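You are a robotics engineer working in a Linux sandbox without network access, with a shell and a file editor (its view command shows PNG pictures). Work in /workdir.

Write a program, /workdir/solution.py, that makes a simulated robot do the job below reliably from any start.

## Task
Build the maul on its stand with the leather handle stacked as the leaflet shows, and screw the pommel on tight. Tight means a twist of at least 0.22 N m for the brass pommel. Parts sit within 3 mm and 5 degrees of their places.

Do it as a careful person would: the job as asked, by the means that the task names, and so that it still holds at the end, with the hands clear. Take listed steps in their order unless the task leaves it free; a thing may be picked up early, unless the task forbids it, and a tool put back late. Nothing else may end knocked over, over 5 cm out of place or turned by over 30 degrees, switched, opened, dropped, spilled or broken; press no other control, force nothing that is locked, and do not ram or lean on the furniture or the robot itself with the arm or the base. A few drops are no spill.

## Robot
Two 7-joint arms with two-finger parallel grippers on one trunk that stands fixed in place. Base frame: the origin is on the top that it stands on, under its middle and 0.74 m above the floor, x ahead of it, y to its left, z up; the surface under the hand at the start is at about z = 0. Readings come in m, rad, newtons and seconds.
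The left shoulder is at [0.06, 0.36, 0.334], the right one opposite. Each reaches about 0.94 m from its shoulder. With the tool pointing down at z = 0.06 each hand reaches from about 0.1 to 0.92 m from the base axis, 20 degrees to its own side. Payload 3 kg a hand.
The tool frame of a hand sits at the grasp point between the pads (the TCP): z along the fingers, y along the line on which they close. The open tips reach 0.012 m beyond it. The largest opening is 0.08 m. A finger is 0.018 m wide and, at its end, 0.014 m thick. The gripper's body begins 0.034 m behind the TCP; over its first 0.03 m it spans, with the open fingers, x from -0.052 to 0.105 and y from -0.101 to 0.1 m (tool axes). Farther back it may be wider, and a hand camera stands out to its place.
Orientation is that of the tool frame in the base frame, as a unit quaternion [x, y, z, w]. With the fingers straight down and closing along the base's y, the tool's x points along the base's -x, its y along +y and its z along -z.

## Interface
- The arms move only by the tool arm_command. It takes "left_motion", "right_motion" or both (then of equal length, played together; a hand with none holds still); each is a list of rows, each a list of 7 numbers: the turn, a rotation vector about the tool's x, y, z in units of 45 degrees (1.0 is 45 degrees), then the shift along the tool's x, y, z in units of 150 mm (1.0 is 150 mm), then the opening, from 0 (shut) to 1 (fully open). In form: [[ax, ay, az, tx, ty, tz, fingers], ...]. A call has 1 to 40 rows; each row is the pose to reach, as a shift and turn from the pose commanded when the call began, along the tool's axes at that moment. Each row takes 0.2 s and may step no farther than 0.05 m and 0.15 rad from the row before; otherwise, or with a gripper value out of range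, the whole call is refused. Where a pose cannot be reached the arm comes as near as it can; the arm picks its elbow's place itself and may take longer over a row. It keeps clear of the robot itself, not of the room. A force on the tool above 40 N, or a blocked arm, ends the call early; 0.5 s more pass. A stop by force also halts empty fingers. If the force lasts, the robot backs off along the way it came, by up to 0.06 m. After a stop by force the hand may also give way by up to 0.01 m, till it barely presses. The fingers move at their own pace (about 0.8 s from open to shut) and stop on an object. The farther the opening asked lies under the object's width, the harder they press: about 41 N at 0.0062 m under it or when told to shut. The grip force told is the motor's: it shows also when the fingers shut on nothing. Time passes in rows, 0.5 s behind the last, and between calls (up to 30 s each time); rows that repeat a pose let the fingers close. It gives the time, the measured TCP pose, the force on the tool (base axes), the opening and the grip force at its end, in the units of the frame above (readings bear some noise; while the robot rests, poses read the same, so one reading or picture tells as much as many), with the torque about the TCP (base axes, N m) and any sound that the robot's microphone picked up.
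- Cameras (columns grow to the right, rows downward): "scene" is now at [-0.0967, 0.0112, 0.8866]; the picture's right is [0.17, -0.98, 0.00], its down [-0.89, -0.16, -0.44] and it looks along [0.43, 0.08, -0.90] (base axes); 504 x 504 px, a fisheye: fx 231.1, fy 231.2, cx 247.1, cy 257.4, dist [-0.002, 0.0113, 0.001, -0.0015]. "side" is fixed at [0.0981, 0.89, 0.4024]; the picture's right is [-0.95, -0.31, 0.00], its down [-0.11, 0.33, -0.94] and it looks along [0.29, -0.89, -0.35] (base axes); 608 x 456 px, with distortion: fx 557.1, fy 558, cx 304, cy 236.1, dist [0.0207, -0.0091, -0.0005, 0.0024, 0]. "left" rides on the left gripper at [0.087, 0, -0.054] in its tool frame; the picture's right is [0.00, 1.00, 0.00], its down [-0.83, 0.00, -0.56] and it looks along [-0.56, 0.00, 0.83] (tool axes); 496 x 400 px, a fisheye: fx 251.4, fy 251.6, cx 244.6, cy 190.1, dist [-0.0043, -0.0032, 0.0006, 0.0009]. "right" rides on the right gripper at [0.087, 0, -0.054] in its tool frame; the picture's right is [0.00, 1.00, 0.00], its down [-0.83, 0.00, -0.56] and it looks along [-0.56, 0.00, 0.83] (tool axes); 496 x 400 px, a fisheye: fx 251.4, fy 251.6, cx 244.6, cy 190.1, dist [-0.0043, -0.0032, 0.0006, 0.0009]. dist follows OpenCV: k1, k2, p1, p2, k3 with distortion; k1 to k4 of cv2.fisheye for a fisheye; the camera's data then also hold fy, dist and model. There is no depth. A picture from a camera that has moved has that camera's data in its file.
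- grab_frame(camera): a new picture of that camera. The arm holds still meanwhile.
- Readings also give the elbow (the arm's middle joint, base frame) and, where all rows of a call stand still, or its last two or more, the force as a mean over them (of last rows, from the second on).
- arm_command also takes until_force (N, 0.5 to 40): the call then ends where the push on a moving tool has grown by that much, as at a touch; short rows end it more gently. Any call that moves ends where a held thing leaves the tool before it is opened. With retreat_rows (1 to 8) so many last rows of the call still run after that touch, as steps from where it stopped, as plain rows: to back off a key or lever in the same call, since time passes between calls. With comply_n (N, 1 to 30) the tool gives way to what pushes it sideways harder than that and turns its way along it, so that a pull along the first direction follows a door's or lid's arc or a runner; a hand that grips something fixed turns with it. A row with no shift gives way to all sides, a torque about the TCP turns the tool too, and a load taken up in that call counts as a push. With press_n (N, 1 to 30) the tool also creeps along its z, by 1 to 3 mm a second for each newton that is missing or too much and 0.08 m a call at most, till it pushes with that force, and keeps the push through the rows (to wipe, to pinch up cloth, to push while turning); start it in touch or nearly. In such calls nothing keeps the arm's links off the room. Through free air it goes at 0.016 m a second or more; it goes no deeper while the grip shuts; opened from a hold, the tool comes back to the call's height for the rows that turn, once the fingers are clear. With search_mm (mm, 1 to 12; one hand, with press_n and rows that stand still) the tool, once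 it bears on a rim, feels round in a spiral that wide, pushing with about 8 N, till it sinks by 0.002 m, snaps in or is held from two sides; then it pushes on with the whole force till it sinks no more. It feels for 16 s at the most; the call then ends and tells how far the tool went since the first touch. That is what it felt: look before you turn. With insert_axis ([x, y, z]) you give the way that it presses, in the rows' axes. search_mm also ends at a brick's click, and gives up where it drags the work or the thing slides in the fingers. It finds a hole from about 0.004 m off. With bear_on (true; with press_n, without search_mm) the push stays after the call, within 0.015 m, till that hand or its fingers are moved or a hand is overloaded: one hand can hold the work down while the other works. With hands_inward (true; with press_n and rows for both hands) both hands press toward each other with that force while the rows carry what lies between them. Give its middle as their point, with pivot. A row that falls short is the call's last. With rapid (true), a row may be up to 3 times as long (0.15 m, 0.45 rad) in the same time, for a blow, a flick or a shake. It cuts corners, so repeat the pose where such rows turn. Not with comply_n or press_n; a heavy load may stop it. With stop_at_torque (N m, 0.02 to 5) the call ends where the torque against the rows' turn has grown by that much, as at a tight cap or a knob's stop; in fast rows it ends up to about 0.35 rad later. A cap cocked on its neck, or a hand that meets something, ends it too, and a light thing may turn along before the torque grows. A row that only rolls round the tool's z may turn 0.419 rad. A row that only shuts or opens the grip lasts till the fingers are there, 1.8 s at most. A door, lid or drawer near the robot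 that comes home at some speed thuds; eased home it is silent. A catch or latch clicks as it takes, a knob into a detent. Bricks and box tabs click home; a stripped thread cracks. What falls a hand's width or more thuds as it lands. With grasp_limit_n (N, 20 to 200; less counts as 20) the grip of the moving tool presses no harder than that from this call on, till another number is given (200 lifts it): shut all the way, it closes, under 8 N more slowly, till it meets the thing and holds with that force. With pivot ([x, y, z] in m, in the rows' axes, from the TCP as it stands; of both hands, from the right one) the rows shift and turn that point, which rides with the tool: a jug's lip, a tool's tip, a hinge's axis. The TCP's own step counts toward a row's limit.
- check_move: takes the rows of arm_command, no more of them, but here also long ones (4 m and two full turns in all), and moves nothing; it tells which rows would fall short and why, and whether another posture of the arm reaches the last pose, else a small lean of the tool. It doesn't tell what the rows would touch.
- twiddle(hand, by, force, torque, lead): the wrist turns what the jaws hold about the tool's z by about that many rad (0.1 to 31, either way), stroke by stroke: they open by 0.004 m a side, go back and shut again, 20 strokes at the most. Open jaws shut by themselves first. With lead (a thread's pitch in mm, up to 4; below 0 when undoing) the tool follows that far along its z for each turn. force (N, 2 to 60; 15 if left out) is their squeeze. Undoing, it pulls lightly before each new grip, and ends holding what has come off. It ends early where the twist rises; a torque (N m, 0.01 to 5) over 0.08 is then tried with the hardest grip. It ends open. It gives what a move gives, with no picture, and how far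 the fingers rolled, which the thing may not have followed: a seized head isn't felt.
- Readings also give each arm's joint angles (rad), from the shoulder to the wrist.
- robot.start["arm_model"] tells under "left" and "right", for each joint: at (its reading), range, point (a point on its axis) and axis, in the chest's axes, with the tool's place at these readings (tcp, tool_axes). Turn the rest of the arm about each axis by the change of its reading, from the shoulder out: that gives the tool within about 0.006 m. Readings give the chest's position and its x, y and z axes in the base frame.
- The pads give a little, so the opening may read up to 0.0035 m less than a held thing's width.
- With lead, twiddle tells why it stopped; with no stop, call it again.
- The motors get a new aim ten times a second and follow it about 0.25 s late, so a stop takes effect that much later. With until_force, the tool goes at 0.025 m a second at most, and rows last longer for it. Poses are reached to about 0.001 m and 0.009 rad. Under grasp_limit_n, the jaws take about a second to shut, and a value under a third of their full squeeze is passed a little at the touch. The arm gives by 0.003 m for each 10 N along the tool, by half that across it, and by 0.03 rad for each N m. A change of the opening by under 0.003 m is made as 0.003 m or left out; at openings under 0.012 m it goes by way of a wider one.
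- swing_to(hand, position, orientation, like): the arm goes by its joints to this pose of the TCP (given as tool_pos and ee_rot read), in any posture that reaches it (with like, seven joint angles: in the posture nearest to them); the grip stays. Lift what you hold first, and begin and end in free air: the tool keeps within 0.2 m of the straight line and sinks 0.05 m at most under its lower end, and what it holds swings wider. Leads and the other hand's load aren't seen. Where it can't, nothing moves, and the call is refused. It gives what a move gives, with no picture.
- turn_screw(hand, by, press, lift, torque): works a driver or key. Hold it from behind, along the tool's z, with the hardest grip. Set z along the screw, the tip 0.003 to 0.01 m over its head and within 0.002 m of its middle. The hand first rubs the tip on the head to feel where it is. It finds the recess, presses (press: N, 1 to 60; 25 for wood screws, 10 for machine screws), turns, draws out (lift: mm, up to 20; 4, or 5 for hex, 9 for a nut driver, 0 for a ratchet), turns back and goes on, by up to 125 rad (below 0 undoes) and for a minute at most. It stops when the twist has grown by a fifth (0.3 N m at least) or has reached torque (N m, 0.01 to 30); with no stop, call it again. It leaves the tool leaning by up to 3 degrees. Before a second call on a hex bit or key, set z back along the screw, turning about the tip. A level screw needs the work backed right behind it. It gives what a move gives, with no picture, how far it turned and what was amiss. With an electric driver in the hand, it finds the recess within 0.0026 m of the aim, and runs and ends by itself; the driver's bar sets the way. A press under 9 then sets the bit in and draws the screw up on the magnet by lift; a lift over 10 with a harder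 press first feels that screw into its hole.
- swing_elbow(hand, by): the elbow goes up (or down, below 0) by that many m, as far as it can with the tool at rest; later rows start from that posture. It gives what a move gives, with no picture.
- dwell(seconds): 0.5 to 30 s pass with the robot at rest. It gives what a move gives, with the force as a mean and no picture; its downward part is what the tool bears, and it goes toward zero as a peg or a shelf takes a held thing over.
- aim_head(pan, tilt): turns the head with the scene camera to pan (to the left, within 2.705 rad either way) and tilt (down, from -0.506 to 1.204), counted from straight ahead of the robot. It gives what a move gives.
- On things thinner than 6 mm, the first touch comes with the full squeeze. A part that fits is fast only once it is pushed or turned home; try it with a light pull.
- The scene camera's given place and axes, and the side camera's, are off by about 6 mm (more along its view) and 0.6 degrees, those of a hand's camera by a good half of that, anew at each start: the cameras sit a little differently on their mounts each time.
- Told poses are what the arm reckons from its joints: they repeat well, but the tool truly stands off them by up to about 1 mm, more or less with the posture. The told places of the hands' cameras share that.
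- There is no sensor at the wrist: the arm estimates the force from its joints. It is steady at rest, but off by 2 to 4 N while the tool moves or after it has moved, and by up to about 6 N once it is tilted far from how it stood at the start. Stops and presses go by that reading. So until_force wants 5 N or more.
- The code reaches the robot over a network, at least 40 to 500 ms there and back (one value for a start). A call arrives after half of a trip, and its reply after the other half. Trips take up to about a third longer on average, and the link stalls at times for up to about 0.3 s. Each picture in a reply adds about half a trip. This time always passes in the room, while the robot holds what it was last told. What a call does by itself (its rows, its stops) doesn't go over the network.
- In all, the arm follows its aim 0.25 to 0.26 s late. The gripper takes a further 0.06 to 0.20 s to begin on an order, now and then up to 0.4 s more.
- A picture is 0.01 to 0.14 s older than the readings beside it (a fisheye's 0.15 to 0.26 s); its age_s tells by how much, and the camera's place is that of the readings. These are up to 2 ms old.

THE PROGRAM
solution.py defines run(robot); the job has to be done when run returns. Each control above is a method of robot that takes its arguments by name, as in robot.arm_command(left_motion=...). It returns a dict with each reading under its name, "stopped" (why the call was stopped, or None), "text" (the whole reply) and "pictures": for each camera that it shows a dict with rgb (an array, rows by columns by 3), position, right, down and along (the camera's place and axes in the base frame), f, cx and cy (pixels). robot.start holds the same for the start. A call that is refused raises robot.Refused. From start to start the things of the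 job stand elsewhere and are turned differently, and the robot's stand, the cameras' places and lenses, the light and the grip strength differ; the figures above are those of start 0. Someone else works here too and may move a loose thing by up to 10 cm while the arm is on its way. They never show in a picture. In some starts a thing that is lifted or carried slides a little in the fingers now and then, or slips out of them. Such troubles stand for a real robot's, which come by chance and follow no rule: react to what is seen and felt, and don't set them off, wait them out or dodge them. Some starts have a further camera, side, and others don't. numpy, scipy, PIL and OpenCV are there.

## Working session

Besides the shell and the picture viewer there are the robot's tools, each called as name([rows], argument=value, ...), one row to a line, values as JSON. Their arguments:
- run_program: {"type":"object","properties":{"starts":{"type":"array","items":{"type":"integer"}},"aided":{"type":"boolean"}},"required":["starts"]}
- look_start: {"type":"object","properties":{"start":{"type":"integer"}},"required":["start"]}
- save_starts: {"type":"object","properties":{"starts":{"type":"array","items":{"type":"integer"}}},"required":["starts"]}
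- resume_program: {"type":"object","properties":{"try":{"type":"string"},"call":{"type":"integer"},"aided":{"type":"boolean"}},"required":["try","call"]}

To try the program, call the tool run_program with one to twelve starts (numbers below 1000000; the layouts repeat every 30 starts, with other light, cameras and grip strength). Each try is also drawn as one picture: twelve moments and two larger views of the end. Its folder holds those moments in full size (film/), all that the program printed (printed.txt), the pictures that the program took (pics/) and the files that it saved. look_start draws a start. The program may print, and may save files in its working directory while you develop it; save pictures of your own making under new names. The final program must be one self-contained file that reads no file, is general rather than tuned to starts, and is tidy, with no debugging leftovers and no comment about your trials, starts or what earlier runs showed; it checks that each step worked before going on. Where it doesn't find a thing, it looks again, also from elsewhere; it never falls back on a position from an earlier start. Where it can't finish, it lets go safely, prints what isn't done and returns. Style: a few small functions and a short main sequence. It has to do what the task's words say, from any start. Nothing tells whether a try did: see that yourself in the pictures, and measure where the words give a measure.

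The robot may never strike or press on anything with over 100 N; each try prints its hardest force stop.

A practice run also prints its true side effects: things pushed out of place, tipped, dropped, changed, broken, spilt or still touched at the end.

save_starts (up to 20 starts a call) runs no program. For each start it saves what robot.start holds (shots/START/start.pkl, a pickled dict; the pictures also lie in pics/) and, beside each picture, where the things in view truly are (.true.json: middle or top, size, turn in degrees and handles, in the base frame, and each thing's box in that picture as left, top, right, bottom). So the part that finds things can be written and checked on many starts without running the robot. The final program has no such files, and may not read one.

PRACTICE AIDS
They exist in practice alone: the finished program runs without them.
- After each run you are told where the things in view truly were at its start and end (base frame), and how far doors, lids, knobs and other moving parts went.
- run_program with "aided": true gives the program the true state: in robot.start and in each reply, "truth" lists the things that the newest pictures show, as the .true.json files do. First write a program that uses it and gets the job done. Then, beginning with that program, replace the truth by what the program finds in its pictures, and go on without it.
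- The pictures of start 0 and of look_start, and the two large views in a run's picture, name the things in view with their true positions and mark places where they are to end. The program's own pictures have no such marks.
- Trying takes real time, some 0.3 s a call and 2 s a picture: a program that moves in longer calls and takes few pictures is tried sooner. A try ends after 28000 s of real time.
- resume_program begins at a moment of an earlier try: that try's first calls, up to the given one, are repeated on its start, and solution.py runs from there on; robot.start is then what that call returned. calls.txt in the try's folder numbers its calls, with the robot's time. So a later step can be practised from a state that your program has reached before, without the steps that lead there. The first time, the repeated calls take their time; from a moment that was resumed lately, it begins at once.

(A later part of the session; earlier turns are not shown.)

```bash
cd /workdir && wc -l src/*.py && cat build.py
```

```text
   65 src/a_head.py
   56 src/b_view.py
  291 src/c_arm.py
   53 src/d_room.py
  104 src/e_fit.py
  166 src/f_find.py
  132 src/g_shop.py
  196 src/h_hold.py
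  153 src/i_build.py
   46 src/z_main.py
 1262 total
import glob,sys,re
src=''.join(open(f).read() for f in sorted(glob.glob('/workdir/src/[a-z]_*.py')))
mode=sys.argv[1] if len(sys.argv)>1 else 'dev'
if mode=='final':
    src=''.join(l for l in src.splitlines(True) if not l.strip().startswith('NOTE('))
else:
    src+=open('/workdir/devtail.py').read()
    if len(sys.argv)>2: src+=open(sys.argv[2]).read()
open('/workdir/solution.py','w').write(src)
compile(src,'solution.py','exec'); print(mode,len(src.splitlines()),'lines')
```

```bash
cd /workdir && cat src/a_head.py src/b_view.py src/c_arm.py
```

```text
"""Build the maul on its stand as the leaflet shows, and screw the pommel on tight."""
from copy import copy
from dataclasses import dataclass, field, replace
from functools import partial
from itertools import permutations

import cv2
import numpy as np
from scipy.spatial.transform import Rotation

UP = np.array([0.0, 0.0, 1.0])
RANDOM = np.random.default_rng(0)


class Trouble(Exception):
    """A step did not work out."""


class Blocked(Trouble):
    """An arm cannot go this way."""


def turn(axis, angle):
    """Rotation matrices about x, y or z (0, 1, 2)."""
    c, s = np.cos(angle), np.sin(angle)
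    i, j = (axis + 1) % 3, (axis + 2) % 3
    R = np.zeros(np.shape(angle) + (3, 3))
    R[..., axis, axis], R[..., i, i], R[..., j, j], R[..., j, i], R[..., i, j] = 1, c, c, s, -s
    return R


def tool(yaw, lean=0.0):
    """Fingers down, the camera looking toward yaw; lean swings the fingers back under the camera."""
    return turn(2, yaw) @ turn(1, np.pi + np.asarray(lean))


def wrap(angle, period=2 * np.pi):
    return (angle + period / 2) % period - period / 2


def norm(v):
    return np.linalg.norm(v, axis=-1)


def unit(v):
    return v / (norm(v)[..., None] + 1e-12)


def apply(R, v):
    return np.einsum('...ij,...j->...i', R, v)


def angle_between(A, B):
    return np.arccos((((A * B).sum((-1, -2)) - 1) / 2).clip(-1, 1))


def pairs(a, b):
    """All pairs of the entries of a and b, as two arrays."""
    i, j = np.indices((len(a), len(b))).reshape(2, -1)
    return np.asarray(a)[i], np.asarray(b)[j]


def balls(a, b, count, radius):
    """A row of balls (x, y, z, radius) from a to b."""
    return np.c_[np.linspace(a, b, count), np.full(count, radius)]


# ---------------------------------------------------------------- pictures

class View:
    """A fisheye picture, with the balls (x, y, z, radius) that hide parts of the scene in it."""

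    def __init__(self, picture, screens=np.zeros((0, 4))):
        self.picture, self.screens, self.p, self.mat = picture, screens, np.array(picture['position']), None
        self.R = Rotation.from_matrix(np.array([picture['right'], picture['down'], picture['along']]).T).as_matrix()
        self.fine = cv2.GaussianBlur(cv2.resize(picture['rgb'].astype(np.float32), None, fx=3, fy=3, interpolation=cv2.INTER_CUBIC), None, 1.8)

    def mounted(self, mount):
        """The same picture, its camera shifted and turned in the camera's own axes."""
        view = copy(self)
        view.p, view.R = self.p + self.R @ mount[:3], self.R @ Rotation.from_rotvec(mount[3:]).as_matrix()
        return view

    def behind(self, screens):
        view = copy(self)
        view.screens = np.r_[self.screens, screens]
        return view

    def project(self, points):
        c, d = self.picture, (points - self.p) @ self.R
        radius = np.hypot(d[..., 0], d[..., 1]) + 1e-12
        angle = np.arctan2(radius, d[..., 2])
        scale = angle * np.polyval([*c['dist'][::-1], 1], angle.clip(0, 1.4) ** 2) / radius
        return d[..., :2] * scale[..., None] * (c['f'], c['fy']) + (c['cx'], c['cy'])

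    def shows(self, points):
        """Whether points fall in the picture, clear of its dark corners, of the gripper's body and of the screens."""
        (u, v), (height, width, _) = np.moveaxis(self.project(points), -1, 0), self.picture['rgb'].shape
        seen = np.hypot(u - self.picture['cx'], v - self.picture['cy']) < 0.97 * self.picture['f']
        seen &= (abs(u - width / 2) < width / 2 - 3) & (v > 3) & (v < 0.85 * height)
        rays, ranges = unit(points - self.p), norm(points - self.p)
        for *centre, radius in self.screens:
            depth = rays @ (centre - self.p)
            seen &= (depth < 0) | (depth > ranges) | (norm(centre - self.p) ** 2 - depth ** 2 > radius ** 2)
        return seen

    def sample(self, pixels):
        """Colours at pixels."""
        flat = (3 * pixels + 1).astype(np.float32).reshape(-1, 2)
        grid = np.zeros((len(flat) // 512 + 1, 512, 2), np.float32)
        grid.reshape(-1, 2)[:len(flat)] = flat
        found = cv2.remap(self.fine, grid, None, cv2.INTER_LINEAR, borderMode=cv2.BORDER_REPLICATE)
        return found.reshape(-1, 3)[:len(flat)].reshape(*pixels.shape[:-1], 3)

    def colours(self, points):
        return self.sample(self.project(points))


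def plane(xs, ys, z):
    """A level grid of points, x along its rows."""
    return np.stack([*np.meshgrid(xs, ys, indexing='ij'), np.full((len(xs), len(ys)), z)], -1)


# ---------------------------------------------------------------- arms

UPPER, FORE, ELBOW, WRIST, HAND = 0.316, 0.384, 0.0825, 0.088, 0.207
LINKS = [(0, balls((0, -.07, 0), (0, .07, 0), 3, .062)),
         (1, balls((0, 0, .08), (0, 0, .24), 3, .065)),
         (3, np.r_[balls((0, -.055, 0), (0, .055, 0), 2, .064), balls((-ELBOW, 0, .07), (-ELBOW, 0, .17), 3, .06)]),
         (4, np.r_[balls((0, .07, -.15), (0, .075, 0), 4, .045), balls((0, 0, 0), (0, .03, 0), 2, .055)])]
GRIPPER = np.r_[balls((0, 0, -.24), (0, 0, -.125), 4, .05),
                balls((0, -.075, -.075), (0, .075, -.075), 5, .033),
                balls((0, -.085, -.052), (0, .085, -.052), 9, .02),
                [[.087, 0, -.056, .02], [.055, 0, -.07, .012], [-.046, 0, -.049, .007]]]
TRUNK = [(x, y, radius, top) for y in (-.36, .36) for x, radius, top in
         ((.06, .078, .04), (.06, .066, .11), (.06, .06, .34), (-.02, .095, .11))] + [(-.04, 0, .05, 1.0)]
# The rack's posts, its upper shelves and its contents, as boxes from the bench's far left corner.
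RACK = np.array([[(-.48, .018, -1), (-.435, 1, 2)], [(-.07, .018, -1), (0, 1, 2)], [(-.48, .018, .21), (0, 1, 2)], [(-.48, .1, -1), (0, 1, 2)]])
CAMERA, SIGHT = np.array([0.087, 0, -0.054]), np.array([-0.42, 0, 0.907])
YAWS = np.radians(np.arange(-180, 180, 15))
EASY = np.array([0.0, -0.1, 0.0, 2.1, 0.0, 1.1, 0.0])


def fingers(opening):
    """The two fingers as balls in the tool frame."""
    one = np.array([[-.004, .007, .005, .007], [.004, .007, .005, .007], [0, .011, -.007, .01], [0, .016, -.022, .012]])
    one[:, 1] += opening / 2
    return np.r_[one, one * (1, -1, 1, 1)]


def placed(shape, p, R):
    """Balls given in the frame (p, R), in the base frame."""
    centres = p[..., None, :] + shape[:, :3] @ np.swapaxes(R, -1, -2)
    return np.concatenate([centres, np.broadcast_to(shape[:, 3:], centres.shape[:-1] + (1,))], -1)


def post_gap(body, posts):
    """Least distance from balls to upright cylinders (x, y, radius, top)."""
    posts = np.reshape(posts, (-1, 4))
    side = norm(body[..., None, :2] - posts[:, :2]) - posts[:, 2]
    over = body[..., None, 2] - posts[:, 3]
    gap = np.hypot(side.clip(0), over.clip(0)) + np.maximum(side, over).clip(None, 0) - body[..., None, 3]
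    return gap.min((-1, -2), initial=1.0)


def ball_gap(a, b):
    return (norm(a[..., :, None, :3] - b[..., None, :, :3]) - a[..., :, None, 3] - b[..., None, :, 3]).min((-1, -2))


@dataclass
class Room:
    """The bench's edges (walls behind and to the right, a rack to the left) and the leaflet's foot."""
    far: float
    right: float
    left: float
    leaflet: np.ndarray
    leaflet_yaw: float

    def gap(self, body):
        x, y, z, r = np.moveaxis(body, -1, 0)
        deep, wide, _ = np.moveaxis((body[..., :3] - self.leaflet) @ turn(2, self.leaflet_yaw), -1, 0)
        sheet = np.maximum(0.43 * z - 0.9 * deep, z - 0.285)
        sheet = np.hypot(sheet.clip(0), (abs(wide) - 0.215).clip(0))
        corner = body[..., :3] - (self.far, self.left, 0)
        rack = [norm(np.maximum(low - corner, corner - high).clip(0)) for low, high in RACK]
        return (np.minimum.reduce([self.far - x, y - self.right, sheet, *rack]) - r).min(-1)

    def holds(self, points, margin=0.015):
        """Whether points lie over the open bench."""
        spots = points[..., None, [0, 1, 2, 2]] * (1, 1, 0, 0)
        edge = np.minimum(points[..., 0] + 0.04, self.left - points[..., 1])
        return np.minimum.reduce([self.gap(spots), post_gap(spots, TRUNK), edge]) > margin

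    def hides(self, eye, points):
        """Whether the leaflet stands between an eye and the points."""
        eye, points = [(v - self.leaflet) @ turn(2, self.leaflet_yaw) for v in (eye, points)]
        near, far = eye @ (-0.9, 0, 0.43), points @ (-0.9, 0, 0.43)
        crossing = eye + (points - eye) * (near / (near - far))[..., None]
        return (near * far < 0) & (abs(crossing[..., 1]) < 0.215) & (crossing[..., 2] < 0.285)

    def grid(self, z, middle=(0, 0), reach=1.0):
        """Points over the bench at a height, within reach of a middle."""
        low, high = np.maximum(np.subtract(middle, reach), (-0.04, self.right)), np.minimum(np.add(middle, reach), (self.far, self.left))
        return plane(np.arange(low[0], high[0], CELL), np.arange(low[1], high[1], CELL), z)


class Arm:
    """One arm: its readings, its kinematics and its moves."""

    def __init__(self, shop, side):
        model = shop.readings['arm_model'][side]
        self.shop, self.side = shop, side
        self.shoulder = np.add(model['point'][0], shop.readings['chest position'])
        self.limits = np.array(model['range']).T
        self.sign = np.where(np.arange(7) % 2, 1.0, np.sign(model['axis'][0][2]))
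        self.opening, self.held, self.mount = 0.08, None, np.zeros(6)
        postures = self.postures(self.shoulder * (1, 0.9, 1) + (0.37, 0, 0.09), tool(0.0, 0.3))
        self.rest = postures[np.nanargmin(norm(postures - EASY))]

    p = property(lambda self: np.array(self.read('tool_pos')))
    R = property(lambda self: Rotation.from_quat(self.read('ee_rot')).as_matrix())
    q = property(lambda self: np.array(self.read('joint angles')))
    load = property(lambda self: self.held.balls() if self.held else np.zeros((0, 4)))
    other = property(lambda self: self.shop.left if self.side == 'right' else self.shop.right)

    def read(self, name):
        return self.shop.readings[f'{self.side}_{name}']

    def frames(self, q):
        """Place and axes of each link; the last is the tool."""
        steps = [(0, 0, 0), (0, 0, 0), (0, 0, UPPER), (ELBOW, 0, 0), (-ELBOW, 0, FORE), (0, 0, 0), (-WRIST, 0, HAND)]
        p, R, out = self.shoulder, np.eye(3), []
        for k, step in enumerate(steps):
            p, R = p + R @ np.array(step, float), R @ turn(1 if k % 2 else 2, q[..., k] * self.sign[k])
            out.append((np.broadcast_to(p, R.shape[:-1]), R))
        return out

    def body(self, q, hand=None):
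        frames = self.frames(q)
        hand = np.r_[fingers(self.read('width')), self.load] if hand is None else hand
        shapes = LINKS + [(6, np.r_[GRIPPER, hand])]
        return np.concatenate([placed(shape, *frames[k]) for k, shape in shapes], -2)

    def postures(self, p, R):
        """Joint angles for each tool pose, over a sweep of the last joint; NaN where there are none."""
        u7 = np.linspace(*self.limits[:, 6], 48) * self.sign[6]
        R6 = R[..., None, :, :] @ turn(2, -u7)
        v = apply(np.swapaxes(R6, -1, -2), (p - self.shoulder)[..., None, :]) - (-WRIST, 0, HAND)
        a, b = np.hypot(UPPER, ELBOW), np.hypot(FORE, ELBOW)
        with np.errstate(invalid='ignore'):
            u4 = np.arccos((norm(v) ** 2 - a * a - b * b) / (2 * a * b)) + np.arcsin(ELBOW / a) + np.arcsin(ELBOW / b)
            v4 = turn(1, -u4) @ np.array([ELBOW, 0, UPPER]) + (-ELBOW, 0, FORE)
            bend = np.arccos(v4[..., 2] / np.hypot(v[..., 0], v[..., 2]))
        out = []
        for wrist in (1, -1):
            u6 = wrap(wrist * bend - np.arctan2(v[..., 0], v[..., 2]) - 1.3) + 1.3
            w = apply(turn(1, u6), v)
            u5 = wrap(np.arctan2(0, v4[..., 0]) - np.arctan2(w[..., 1], w[..., 0]))
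            M = R6 @ turn(1, -u6) @ turn(2, -u5) @ turn(1, -u4)
            for s in (1, -1):
                u1, u3 = np.arctan2(s * M[..., 1, 2], s * M[..., 0, 2]), np.arctan2(s * M[..., 2, 1], -s * M[..., 2, 0])
                u2 = s * np.arccos(M[..., 2, 2].clip(-1, 1))
                out.append(np.stack([u1, u2, u3, u4, u5, u6, u7 + 0 * u1], -1) * self.sign)
        q = np.concatenate(out, -2)
        q[~((self.slack(q) > 0.04) & (abs(q[..., 4]) < 2.2) & (q[..., 3] > 0.55))] = np.nan
        return q

    def follow(self, q, p, R, steps=8):
        """The postures that a straight move from q to a pose goes through: the joints turn as little as they can."""
        path = []
        for left in range(steps, 0, -1):
            places, axes = (np.stack(part, q.ndim - 1) for part in zip(*self.frames(q)))
            spin = apply(axes, np.eye(3)[2 - np.arange(7) % 2]) * self.sign[:, None]
            slope = np.concatenate([np.cross(spin, places[..., -1:, :] - places), spin], -1)
            error = [p - places[..., -1, :], Rotation.from_matrix(R @ np.swapaxes(axes[..., -1, :, :], -1, -2)).as_rotvec()]
            q = q + apply(slope, apply(np.linalg.inv(np.swapaxes(slope, -1, -2) @ slope + 1e-6 * np.eye(6)), np.concatenate(error, -1))) / left
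            path.append(q := q.clip(*self.limits))

    def slack(self, q):
        return np.minimum(q - self.limits[0], self.limits[1] - q).min(-1)

    def clearance(self, q, posts, other, hand=None):
        """Room to spare (m) from the furniture, the robot itself and the given things."""
        body = self.body(q, hand)
        return np.minimum.reduce([
            self.shop.room.gap(body[..., 3:, :]) - 0.012,
            (body[..., 2] - body[..., 3]).min(-1),
            post_gap(body[..., 6:, :], TRUNK) - 0.039,
            ball_gap(body[..., :6, :], body[..., 11:, :]) - 0.015,
            ball_gap(body[..., 3:, :], self.other.body(other)) - 0.02,
            post_gap(body[..., 6:, :], posts) - 0.004])

    def choose(self, p, R, shifts=(), posts=None, hand=None, cost=0.0, least=-0.005, straight=False):
        """Rank tool poses by how well the arm takes them up and goes on to the shifted ones: (cost, index, posture)."""
        posts = self.shop.posts() if posts is None else posts
        q = self.follow(np.tile(self.q, (len(R), 1)), p, R)[-1, :, None] if straight else self.postures(p, R)
        index, sweep = np.nonzero(~np.isnan(q).any(-1))
        q, stops = [q[index, sweep]], np.array([(p + shift)[index] for shift in [0.0, *shifts]])
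        for stop in stops[1:]:
            q.append(self.follow(q[-1], stop, R[index], 4)[-1])
        q = np.array(q)
        good = ((self.slack(q) > 0.03) & (norm(self.frames(q)[-1][0] - stops) < 0.002)).all(0)
        q, index = q[:, good], index[good]
        cost = (np.broadcast_to(cost, len(R))[index] + (q[0] - EASY) ** 2 @ (.1, .1, .25, .05, .25, .1, .06)
                + 6 * (0.3 - self.slack(q).min(0)).clip(0) + 0.1 * abs(q[0] - self.q).max(-1)
                + 10 * (abs(q - q[0]).max((0, -1)) - 0.5).clip(0) + self.shop.unrest * RANDOM.random(len(R))[index])
        ranked, order = [], np.argsort(cost)
        for batch in np.array_split(order, len(order) // 150 + 1):
            if len(batch) == 0 or len(ranked) > 20 and cost[batch[0]] > sorted(c for c, _, _ in ranked)[10]:
                break
            spare = self.clearance(q[:, batch], posts, self.other.rest, hand).min(0)
            ranked += [(cost[k] + 60 * max(0.02 - s, 0) + 1000 * max(-s, 0), index[k], q[0, k]) for k, s in zip(batch, spare) if s > least]
        return sorted(ranked, key=lambda choice: choice[0])

    def passable(self, a, b, posts, margin):
        """Whether the straight swing between two postures is clear and stays near the tool's line."""
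        path = np.linspace(a, b, int(abs(a - b).max() / 0.03) + 3)
        tcp = self.frames(path)[-1][0]
        if norm(tcp - np.linspace(tcp[0], tcp[-1], len(tcp))).max() > 0.15:
            return False
        spare = self.clearance(path, posts, self.other.q)
        wanted = [min(spare[end], 0.004) - 0.002 + 10 * margin * norm(tcp - tcp[end]) for end in (0, -1)]
        return (spare >= np.min(wanted, 0).clip(None, margin)).all() and tcp[:, 2].min() > min(tcp[0, 2], tcp[-1, 2]) - 0.03

    def route(self, goal, margin):
        """Postures to swing through to the goal, by two trees that grow toward each other; none if there is no way."""
        start, posts = self.q, self.shop.posts()

        def free(a, b):
            return self.passable(a, b, posts, margin)

        def shortened(way):
            ahead = next((k for k in range(len(way) - 1, 1, -1) if free(way[0], way[k])), 1)
            return way[:1] + shortened(way[ahead:]) if len(way) > 2 else way
        if free(start, goal):
            return [goal]
        aims = start + RANDOM.beta(0.7, 0.7, (600, 1)) * (goal - start)
        aims += RANDOM.random((600, 1)) ** 2 * (self.rest - aims) + RANDOM.normal(0, np.linspace(0.15, 1.2, 600)[:, None], aims.shape)
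        trees, ways = ([[start]], [[goal]]), []
        for k, aim in enumerate(aims.clip(self.limits[0] + 0.05, self.limits[1] - 0.05)):
            near = min(trees[k % 2], key=lambda branch: norm(branch[-1] - aim))
            node = near[-1] + unit(aim - near[-1]) * min(norm(aim - near[-1]), RANDOM.uniform(0.3, 1.2))
            if len(ways) < 6 and self.clearance(node, posts, self.other.q) > margin and free(near[-1], node):
                trees[k % 2].append(near + [node])
                meeting = min(trees[1 - k % 2], key=lambda branch: norm(branch[-1] - node))
                if free(node, meeting[-1]):
                    ways.append(shortened(meeting + [node] + near[::-1] if k % 2 else near + [node] + meeting[::-1]))
        return min(ways, key=lambda way: (norm(np.diff(way, axis=0)) + 0.3).sum(), default=[])[1:]

    def swing(self, goal):
        if norm(self.body(self.q) - self.body(goal)).max() < 0.01:
            return
        way = self.route(goal, 0.016) or self.route(goal, 0.008) or self.route(goal, 0.002)
        if not way:
            raise Blocked(f'no free way for the {self.side} arm')
        for q in way:
            p, R = self.frames(q)[-1]
            self.shop.call('swing_to', hand=self.side, position=p.tolist(), like=q.tolist(),
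                           orientation=Rotation.from_matrix(R).as_quat().tolist())
            if norm(self.body(self.q) - self.body(q)).max() > 0.06:
                raise Blocked(f'the {self.side} arm stopped on its way')

    def take_up(self, choices):
        """Swing to the first of the ranked choices that can be reached; gives its index."""
        self.other.swing(self.other.rest)
        for _, index, q in choices[:1] + choices[3:30:9]:
            try:
                self.swing(q)
                return index
            except Blocked as trouble:
                print(trouble)
        raise Trouble(f'the {self.side} arm cannot get there')

    def move(self, p, R=None, step=0.025, **options):
        """Straight toward a pose nearby, as far as the arm stays off the furniture; tells whether the tool got there."""
        R = self.R if R is None else R
        gaps = self.shop.room.gap(self.body(np.r_[[self.q], self.follow(self.q, p, R)], GRIPPER)[:, 3:])
        share = np.cumprod(gaps[1:] > min(gaps[0] - 0.001, 0.005)).mean()
        shift, spin = share * self.R.T @ (p - self.p), share * Rotation.from_matrix(self.R.T @ R).as_rotvec()
        count = int(np.clip(np.ceil(max(norm(shift) / step, norm(spin) / 0.12)), 1, 39))
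        parts = [*np.arange(1, count + 1) / count, 1.0]
        rows = [np.r_[k * spin / (np.pi / 4), k * shift / 0.15, self.opening / 0.08].tolist() for k in parts]
        NOTE('guard', share, gaps) if share < 1 else None
        self.shop.call('arm_command', **{f'{self.side}_motion': rows}, **options)
        return norm(self.p - p) < 0.003 and angle_between(self.R, R) < 0.05

    def reach(self, p, R=None, **options):
        if not self.move(p, R, **options):
            raise Trouble(f'the {self.side} hand fell short')

    def grip(self, opening):
        """Open or shut the fingers; gives the opening they come to."""
        self.opening, self.held = opening, None
        self.shop.call('arm_command', **{f'{self.side}_motion': [[0.0] * 6 + [opening / 0.08]]})
        return self.read('width')

    def look(self):
        hand = placed(fingers(self.read('width') + 0.002) * (1, 1, 1, 1.2), self.p, self.R)
        picture = self.shop.robot.grab_frame(camera=self.side)['pictures'][self.side]
        view = View(picture, np.r_[hand, self.body(self.q)[:6], self.other.body(self.other.q)]).mounted(self.mount)
        bench = self.shop.room.grid(0.0)[::5, ::5]
        view.mat = mat_colour(view.colours(bench[view.behind(placed(self.load, self.p, self.R)).shows(bench)]))
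        return view

    def look_at(self, point, distance, wish=None):
        """Bring the camera to that distance from a point, near a wished yaw and lean, and take a picture."""
        yaws, leans = pairs(YAWS, (-0.15, 0.0, 0.25, 0.5, 0.75) if wish else (0.25, 0.45, 0.65))
        cost = 4 * wrap(yaws - wish[0]) ** 2 + 12 * (leans - wish[1]) ** 2 if wish else 0.0
        R = tool(yaws, leans)
        self.take_up(self.choose(point - R @ (CAMERA + distance * SIGHT), R, cost=cost))
        return self.look()
```

```bash
cd /workdir && cat src/d_room.py src/e_fit.py src/f_find.py
```

```text
def hue(rgb):
    """Red over green and blue over green, in logs: the same in light and shade."""
    log = np.log(rgb.clip(0) + 4)
    return log[..., ::2] - log[..., 1:2]


def mat_colour(rgb):
    """The colour of the bench's green mat among the given colours."""
    rgb = rgb.reshape(-1, 3)
    greenness = -hue(rgb).max(-1) - 0.5 * hue(rgb).sum(-1)
    return np.median(rgb[greenness > np.percentile(greenness, 92) - 0.12], 0)


def trace_room(views):
    """The bench's edges and the leaflet's foot, from pictures that show the whole mat between them."""
    grid = plane(np.arange(0.0, 0.95, 0.004), np.arange(-0.95, 0.95, 0.004), 0.0)
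    weights = np.array([view.shows(grid) / norm(view.p - grid) ** 4 for view in views])[..., None]
    green = views[0].mat
    rgb = green * (weights * [view.colours(grid) / view.mat for view in views]).sum(0) / (weights.sum(0) + 1e-6)
    tint = hue(rgb) - hue(green)
    mat = cv2.morphologyEx((norm(tint) < 0.13).astype(np.uint8), cv2.MORPH_OPEN, np.ones((5, 5)))
    xs, ys = grid[mat.sum(1) > 30, 0, 0], grid[0, mat.sum(0) > 20, 1]
    if len(xs) < 100 or len(ys) < 200:
        raise Trouble('the bench is not in view')
    paper = (rgb[..., 2] > 1.3 * green[2]) & (tint[..., 0] > 0.13) & (tint[..., 1] > -0.12)
    return Room(xs.max(), ys.min(), ys.max(), *find_leaflet(grid, paper.astype(np.float32) - mat))


def find_room(robot):
    """A first idea of the room from the head's camera; the head is turned till it sees the bench."""
    view = View(robot.start['pictures']['scene'])
    for pan in (0.0, 0.3, -0.3):
        view.mat = mat_colour(view.colours(plane(np.arange(0.0, 0.7, 0.004), np.arange(-0.55, 0.55, 0.004), 0.0)))
        try:
            return trace_room([view])
        except Trouble:
            robot.aim_head(pan=pan, tilt=1.1)
            view = View(robot.grab_frame(camera='scene')['pictures']['scene'])
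    raise Trouble('the bench is not in view')


def find_leaflet(grid, paper):
    """The middle and the yaw of the straight edge where the mat gives way to paper."""
    best = (-1.0,)
    for yaw in np.radians(np.arange(-24, 25, 2)):
        spun = (grid - (0.5, 0, 0)) @ turn(2, -yaw) + (0.5, 0, 0)
        cells = ((spun - grid[0, 0]) / 0.004)[..., 1::-1].astype(np.float32)
        strip = cv2.blur(cv2.remap(paper, cells, None, cv2.INTER_LINEAR), (105, 3))
        foot = (np.roll(strip, -2, 0) - np.roll(strip, 2, 0)) * (abs(grid[..., 0] - 0.5) < 0.16) * (abs(grid[..., 1]) < 0.4)
        best = max(best, (foot.max(), yaw, *spun.reshape(-1, 3)[foot.argmax()]))
    return np.array(best[2:]), best[1]


# ---------------------------------------------------------------- fitting shapes to pictures

def circle(angles):
    return np.stack([np.cos(angles), np.sin(angles), 0 * angles], -1)


def outline(shape, eye):
    """Points and directions of the edges that an eye sees on prisms (radius, bottom, top, sides) along z."""
    points, along = [], []
    for radius, bottom, top, sides in shape:
        count = 48 if radius > 0.01 else 24
        angles = (np.arange(count) + 0.5) * 2 * np.pi / count
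        facing = angles - wrap(angles, 2 * np.pi / sides) if sides else angles
        rim = circle(angles) * (radius / np.cos(angles - facing))[:, None]
        front = ((eye - rim) * circle(facing)).sum(-1) > 0
        for z, open_to_view in {bottom: eye[2] < bottom, top: eye[2] > top}.items():
            seen = front & (top > bottom) | open_to_view
            points.append(rim[seen] + z * UP)
            along.append(circle(facing[seen] + np.pi / 2))
        if not sides and norm(eye[:2]) > radius:
            grazing = np.arctan2(eye[1], eye[0]) + np.array([-1, 1]) * np.arccos(radius / norm(eye[:2]))
            heights = np.arange(bottom + 0.002, top - 0.001, 0.004)
            points.append((radius * circle(grazing) + heights[:, None, None] * UP).reshape(-1, 3))
            along.append(np.tile(UP, (2 * len(heights), 1)))
    points, along = np.concatenate(points), np.concatenate(along)
    ray, seen = eye - points, np.ones(len(points), bool)
    nearest = -(points[:, :2] * ray[:, :2]).sum(-1) / (norm(ray[:, :2]) ** 2 + 1e-12)
    for radius, bottom, top, _ in shape:
        enter, leave = np.sort(([[bottom], [top]] - points[:, 2]) / (ray[:, 2] + 1e-12), 0).clip(0, 1)
        passing = points[:, :2] + nearest.clip(enter, leave)[:, None] * ray[:, :2]
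        seen &= (leave - enter < 1e-4) | (norm(passing) > radius - 3e-4)
    return points[seen], along[seen]


def contour(view, shape, p, R):
    """The shape's visible edge points in its own frame, and the edges' normals in the picture."""
    points, along = outline(shape, R.T @ (view.p - p))
    seen = view.shows(p + points @ R.T)
    points, along = points[seen], along[seen]
    tangent = unit(view.project(p + (points + 1e-4 * along) @ R.T) - view.project(p + points @ R.T))
    return points, tangent[:, ::-1] * (1, -1)


def contrast(view, pixels, normals):
    """How strongly the colour changes across an edge, from 0 toward 1."""
    a, b = view.sample(pixels + 0.8 * normals), view.sample(pixels - 0.8 * normals)
    step = norm(a - b) / np.sqrt(norm(a + b) + 60)
    return step / (step + 1.2)


def matches(view, shape, p, R, reach):
    """For each edge point: its normal, where the picture's edge lies along that, and how much it counts."""
    points, normals = contour(view, shape, p, R)
    pixels, offsets = view.project(p + points @ R.T), np.linspace(-reach, reach, 21)
    strength = contrast(view, pixels[:, None] + offsets[:, None] * normals[:, None], normals[:, None])
    before, middle, after = strength[:, :-2], strength[:, 1:-1], strength[:, 2:]
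    merit = middle * (middle > before) * (middle >= after) * (1 - 0.5 * (offsets[1:-1] / reach) ** 2)
    best = np.arange(len(points)), merit.argmax(1)
    between = 0.5 * (after - before)[best] / (2 * middle - after - before)[best].clip(1e-6)
    offset = offsets[1:-1][best[1]] + between.clip(-0.5, 0.5) * reach / 10
    return points, normals, (pixels * normals).sum(-1) + offset, merit[best]


def misses(view, found, p, R):
    points, normals, targets, _ = found
    return (view.project(p + points @ R.T) * normals).sum(-1) - targets


def adjust(model, shape, spread, reaches=(4, 3, 2, 1.5, 1.5)):
    """Numbers x, each about as large as its spread, that lay the shape on the edges; model(x) gives views, p and R."""
    x = np.zeros(len(spread))
    for reach in reaches:
        views, p, R = model(x * spread)
        found = [matches(view, shape, p, R, reach) for view in views]
        merit = np.concatenate([f[3] for f in found])

        def errors(x):
            views, p, R = model(x * spread)
            return np.concatenate([misses(view, f, p, R) for view, f in zip(views, found)])
        error, dx = errors(x), np.zeros(len(x))
        slope = np.array([errors(x + 0.01 * e) - error if s else 0 * error for e, s in zip(np.eye(len(x)), spread)]) * 100
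        for _ in range(6):
            weight = merit / (1 + ((error + dx @ slope) / (0.3 * reach)) ** 2) * 2 / reach
            dx = -np.linalg.solve((slope * weight) @ slope.T + np.eye(len(x)), slope @ (weight * error) + x)
        x = x + dx
    return x * spread


def moved(p, R, x, axes=np.eye(3), pivot=0.0):
    """A pose shifted along the given axes, and turned about them at a pivot that lies that far up its z."""
    turned = Rotation.from_rotvec(axes @ x[3:6]).as_matrix() @ R
    return p + axes @ x[:3] + pivot * (R - turned)[:, 2], turned


def support(views, shape, p, R, shifts=np.zeros((1, 3))):
    """Mean contrast along the shape's edges, for each shift of it."""
    total, count = np.zeros(len(shifts)), 5
    for view in views:
        points, normals = contour(view, shape, p, R)
        total += contrast(view, view.project(p + points @ R.T + shifts[:, None]), normals).sum(-1)
        count += len(points)
    return total / count


# ---------------------------------------------------------------- finding things

def ring(height):
    return [(0.0165, 0.0, height, 0), (0.0055, height, height, 0)]


# Colours against the mat's: hue and brightness, then their spreads.
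COLOURS = {'mat': (0, 0, 0, .07, .07, .6), 'wood': (.33, -.16, .4, .045, .045, .5), 'blue': (-.03, .23, -.2, .08, .06, .5),
           'natural': (.46, -.2, .55, .04, .045, .45), 'tan': (.75, -.37, .1, .1, .16, .45), 'red': (1.2, .02, .2, .15, .08, .4),
           'turquoise': (-.66, .11, .08, .15, .06, .4), 'brass': (.41, -.62, .35, .06, .12, .6), 'black': (.24, .1, -.8, .07, .07, .25),
           'steel': (.18, .14, .45, .05, .04, .4), 'white': (.21, .045, .72, .04, .04, .3)}
# Each kind's colour and its prisms; one without height is a mere outline.
KINDS = {'stand': ('blue', [(0.0425, 0.025, 0.025, 0), (0.0225, 0.025, 0.025, 6)]),
         'rod': ('brass', [(0.022, 0.0, 0.009, 6), (0.005, 0.009, 0.205, 0), (0.004, 0.207, 0.207, 0)]),
         'head': ('white', [(0.0275, 0.0, 0.069, 0), (0.0055, 0.07, 0.07, 0)]),
         'bolster': ('brass', [(0.021, 0.0, 0.0075, 0), (0.0055, 0.011, 0.011, 0)]),
         'pommel': ('brass', [(0.018, 0.0, 0.016, 0)]),
         'washer': ('steel', ring(0.003)),
         **{f'{colour} disc': (colour, ring(0.0118)) for colour in ('black', 'tan', 'natural')},
         **{f'{colour} spacer': (colour, ring(0.005)) for colour in ('turquoise', 'red')}}
# Height, inner and outer radius and least score of the colour patches unlike a disc's.
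PATCHES = {'white': (0.07, 0.007, 0.025, 0.25), 'brass': (0.017, 0.0, 0.018, 0.15), 'blue': (0.018, 0.044, 0.056, 0.25)}
ROD_WIDTHS = {'shaft': 0.01, 'rim': 0.048, 'faces': 0.009}
BOARD, PEG, CELL = 0.009, 0.017, 0.002


@dataclass(eq=False)
class Thing:
    """Something on the bench: the middle of its underside, its axes and how well it was seen."""
    kind: str
    p: np.ndarray
    R: np.ndarray = field(default_factory=lambda: np.eye(3))
    score: float = 0.0
    extra: tuple = ()
    taken_by: str = 'shaft'

    colour = property(lambda self: KINDS[self.kind][0])
    shape = property(lambda self: [*KINDS[self.kind][1], *self.extra])
    radius = property(lambda self: self.shape[0][0])
    width = property(lambda self: ROD_WIDTHS[self.taken_by] if self.kind == 'rod' else 2 * self.radius)
    height = property(lambda self: self.shape[-1][2])
    axis = property(lambda self: self.R[:, 2])
    tilt = property(lambda self: np.arccos(self.R[2, 2].clip(-1, 1)))
    top = property(lambda self: self.p + self.height * self.axis)
    lies = property(lambda self: self.tilt > 0.8)

    def balls(self):
        return np.concatenate([balls(self.p + low * self.axis, self.p + high * self.axis, 2 + int((high - low) / 0.015), radius)
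                               for radius, low, high, _ in self.shape if high > low])

    def posts(self):
        x, y, z, radius = self.balls().T
        return np.c_[x, y, radius, z + radius * np.sin(self.tilt)]

    def within(self, p, R):
        """The thing, given in the base frame, in the frame (p, R)."""
        return replace(self, p=R.T @ (self.p - p), R=R.T @ self.R)

    def out_of(self, p, R):
        """The thing, given in the frame (p, R), in the base frame."""
        return replace(self, p=p + R @ self.p, R=R @ self.R)


def colour_gaps(view, rgb):
    """How far colours in a picture lie from each named one; glare counts as steel and as white."""
    table = np.array(list(COLOURS.values()), np.float32)
    features = np.concatenate([hue(rgb) - hue(view.mat), np.log((rgb.max(-1, keepdims=True) + 4).clip(1) / (view.mat[1] + 4))], -1)
    gaps = sum(((features[..., k, None] - table[:, k]) / table[:, 3 + k]) ** 2 for k in range(3))
    return np.where((rgb.min(-1, keepdims=True) > 225) & np.isin(list(COLOURS), ('steel', 'white')), 0, gaps)


def colour_maps(views, room, grid):
    """For each colour, the share of the views that show it at the grid's points; and where any view sees."""
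    votes, weights = np.zeros(grid.shape[:2] + (len(COLOURS),), np.float32), np.zeros(grid.shape[:2], np.float32)
    for view in views:
        seen = (unit(view.p - grid)[..., 2] > 0.5) & ~room.hides(view.p, grid)
        seen[seen] = view.shows(grid[seen])
        gaps = colour_gaps(view, view.colours(grid[seen]))
        weight = (view.p[2] / norm(view.p - grid[seen])) ** 4
        votes[seen] += weight[:, None] * (gaps <= gaps.min(-1, keepdims=True).clip(0, 16))
        weights[seen] += weight
    return dict(zip(COLOURS, np.moveaxis(votes, -1, 0) / (weights + 1e-6))), weights > 0


def sightings(views, room, colours, middle=(0, 0), reach=1.0):
    """For each colour, its patches of a part's size with bare bench around them: (score, point), the best first."""
    cells = np.arange(-45, 46) * CELL
    radius, maps, found = np.hypot(*np.meshgrid(cells, cells)), {}, {}
    for colour in colours:
        z, inner, outer, least = PATCHES.get(colour, (0.017, 0.006, 0.016, 0.3))
        grid = room.grid(z, middle, reach)
        if z not in maps:
            maps[z] = *colour_maps(views, room, grid), room.holds(grid)
        shares, seen, allowed = maps[z]
        inside, around = (inner <= radius) & (radius < outer), abs(radius - 1.35 * outer - 0.005) < 0.004
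        clutter = 0.5 + 0.5 * seen - shares['mat'] - shares['wood'] + shares[colour]
        score = cv2.filter2D(shares[colour], -1, inside / inside.sum()) - 0.6 * cv2.filter2D(clutter, -1, around / around.sum())
        score, found[colour] = cv2.GaussianBlur(score, None, 1) * allowed, []
        while score.max() > least and len(found[colour]) < 5:
            point = grid.reshape(-1, 3)[score.argmax()]
            found[colour].append((score.max(), point))
            score[norm(grid - point) < 1.9 * outer] = 0
    return found


def refine(views, thing, spread, axes=np.eye(3), pivot=0.0, reaches=(4, 3, 2, 1.5)):
    """The thing, its pose adjusted to the pictures' edges within the given spreads of shift and turn."""
    x = adjust(lambda x: (views, *moved(thing.p, thing.R, x, axes, pivot)), thing.shape, np.array(spread), reaches)
    p, R = moved(thing.p, thing.R, x, axes, pivot)
    return replace(thing, p=p, R=R, score=support(views, thing.shape, p, R)[0])


def best_shift(views, thing, reach, step, axes=np.eye(3)):
    """The thing, shifted along the first two axes to where the pictures bear it out best."""
    steps = np.arange(-reach, reach + 1e-6, step)
    shifts = plane(steps, steps, 0.0).reshape(-1, 3) @ axes.T
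    scores = support(views, thing.shape, thing.p, thing.R, shifts)
    return replace(thing, p=thing.p + shifts[scores.argmax()], score=scores.max())


def best(things):
    return max(things, key=lambda thing: thing.score)


def ranked(things):
    return sorted(things, key=lambda thing: -thing.score)


def fit_rod(views, rod):
    """The rod whose brass foot was seen near its place, standing or lying."""
    guesses = [replace(rod, p=np.r_[rod.p[:2], z], R=turn(2, yaw)) for z in (0.0, BOARD, RIM) for yaw in np.radians([0, 20, 40])]
    middle, across = np.r_[rod.p[:2], 0.023], np.linspace(-0.009, 0.009, 13)[:, None]
    for tilt in np.radians([88, 95, 103, 111]):
        lying = [replace(rod, p=middle - 0.0045 * R[:, 2], R=R) for R in turn(2, np.radians(np.arange(0, 360, 3))) @ turn(1, tilt)]
        guesses += ranked(replace(g, score=support(views, g.shape[1:], g.p, g.R, across * g.R[:, 1]).max()) for g in lying)[:2]
    guesses = ranked(best_shift(views, guess, 0.012, 0.0015) for guess in guesses)
    return best(refine(views, guess, [.004, .004, .002, .05, .05, .2]) for guess in guesses[:5])


def fit_stand(views, stand):
    guesses = [replace(stand, p=np.r_[stand.p[:2], 0.0], R=turn(2, yaw)) for yaw in np.radians(np.arange(0, 60, 10))]
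    return refine(views, best(best_shift(views, guess, 0.009, 0.0015) for guess in guesses), [.004, .004, 0, 0, 0, .1])


def fit_part(views, part, ground):
    """A round part whose top was seen near its place: flat on the mat, a board or a peg, or leaning on an edge."""
    eye = views[0].p
    step = norm(eye - part.p) / 170

    def guess(R, lift):
        top = eye + (part.p - eye) * (eye[2] - lift - part.height * R[2, 2]) / (eye[2] - part.p[2])
        return best_shift(views, replace(part, p=top - part.height * R[:, 2], R=R), 8 * step, step)
    flat = best(refine(views, guess(np.eye(3), z), [.002, .002, .001, .01, .01, 0]) for z in (0.0, BOARD, PEG))
    leaning = ranked(guess(turn(2, yaw) @ turn(1, tilt), part.radius * np.sin(tilt)) for yaw in YAWS[::3] for tilt in (0.28, 0.5))
    leaning = best(refine(views, guess, [.003, .003, .003, .15, .15, 0]) for guess in leaning[:4])
    at_edge = np.ptp(ground(leaning.p + (part.radius + 0.003) * circle(YAWS))) > 0
    return leaning if leaning.tilt > 0.0035 / part.radius and leaning.score > flat.score + (0.01 if at_edge else 0.06) else flat


def fit(shop, views, thing):
    """The thing as the nearest pictures show it, close to its given place."""
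    views = sorted((view for view in views if view.shows(thing.p[None])[0]), key=lambda view: norm(view.p - thing.p))[:3]
    fitter = {'rod': fit_rod, 'stand': fit_stand}.get(thing.kind, partial(fit_part, ground=shop.ground))
    return fitter(views, thing) if views else thing
```

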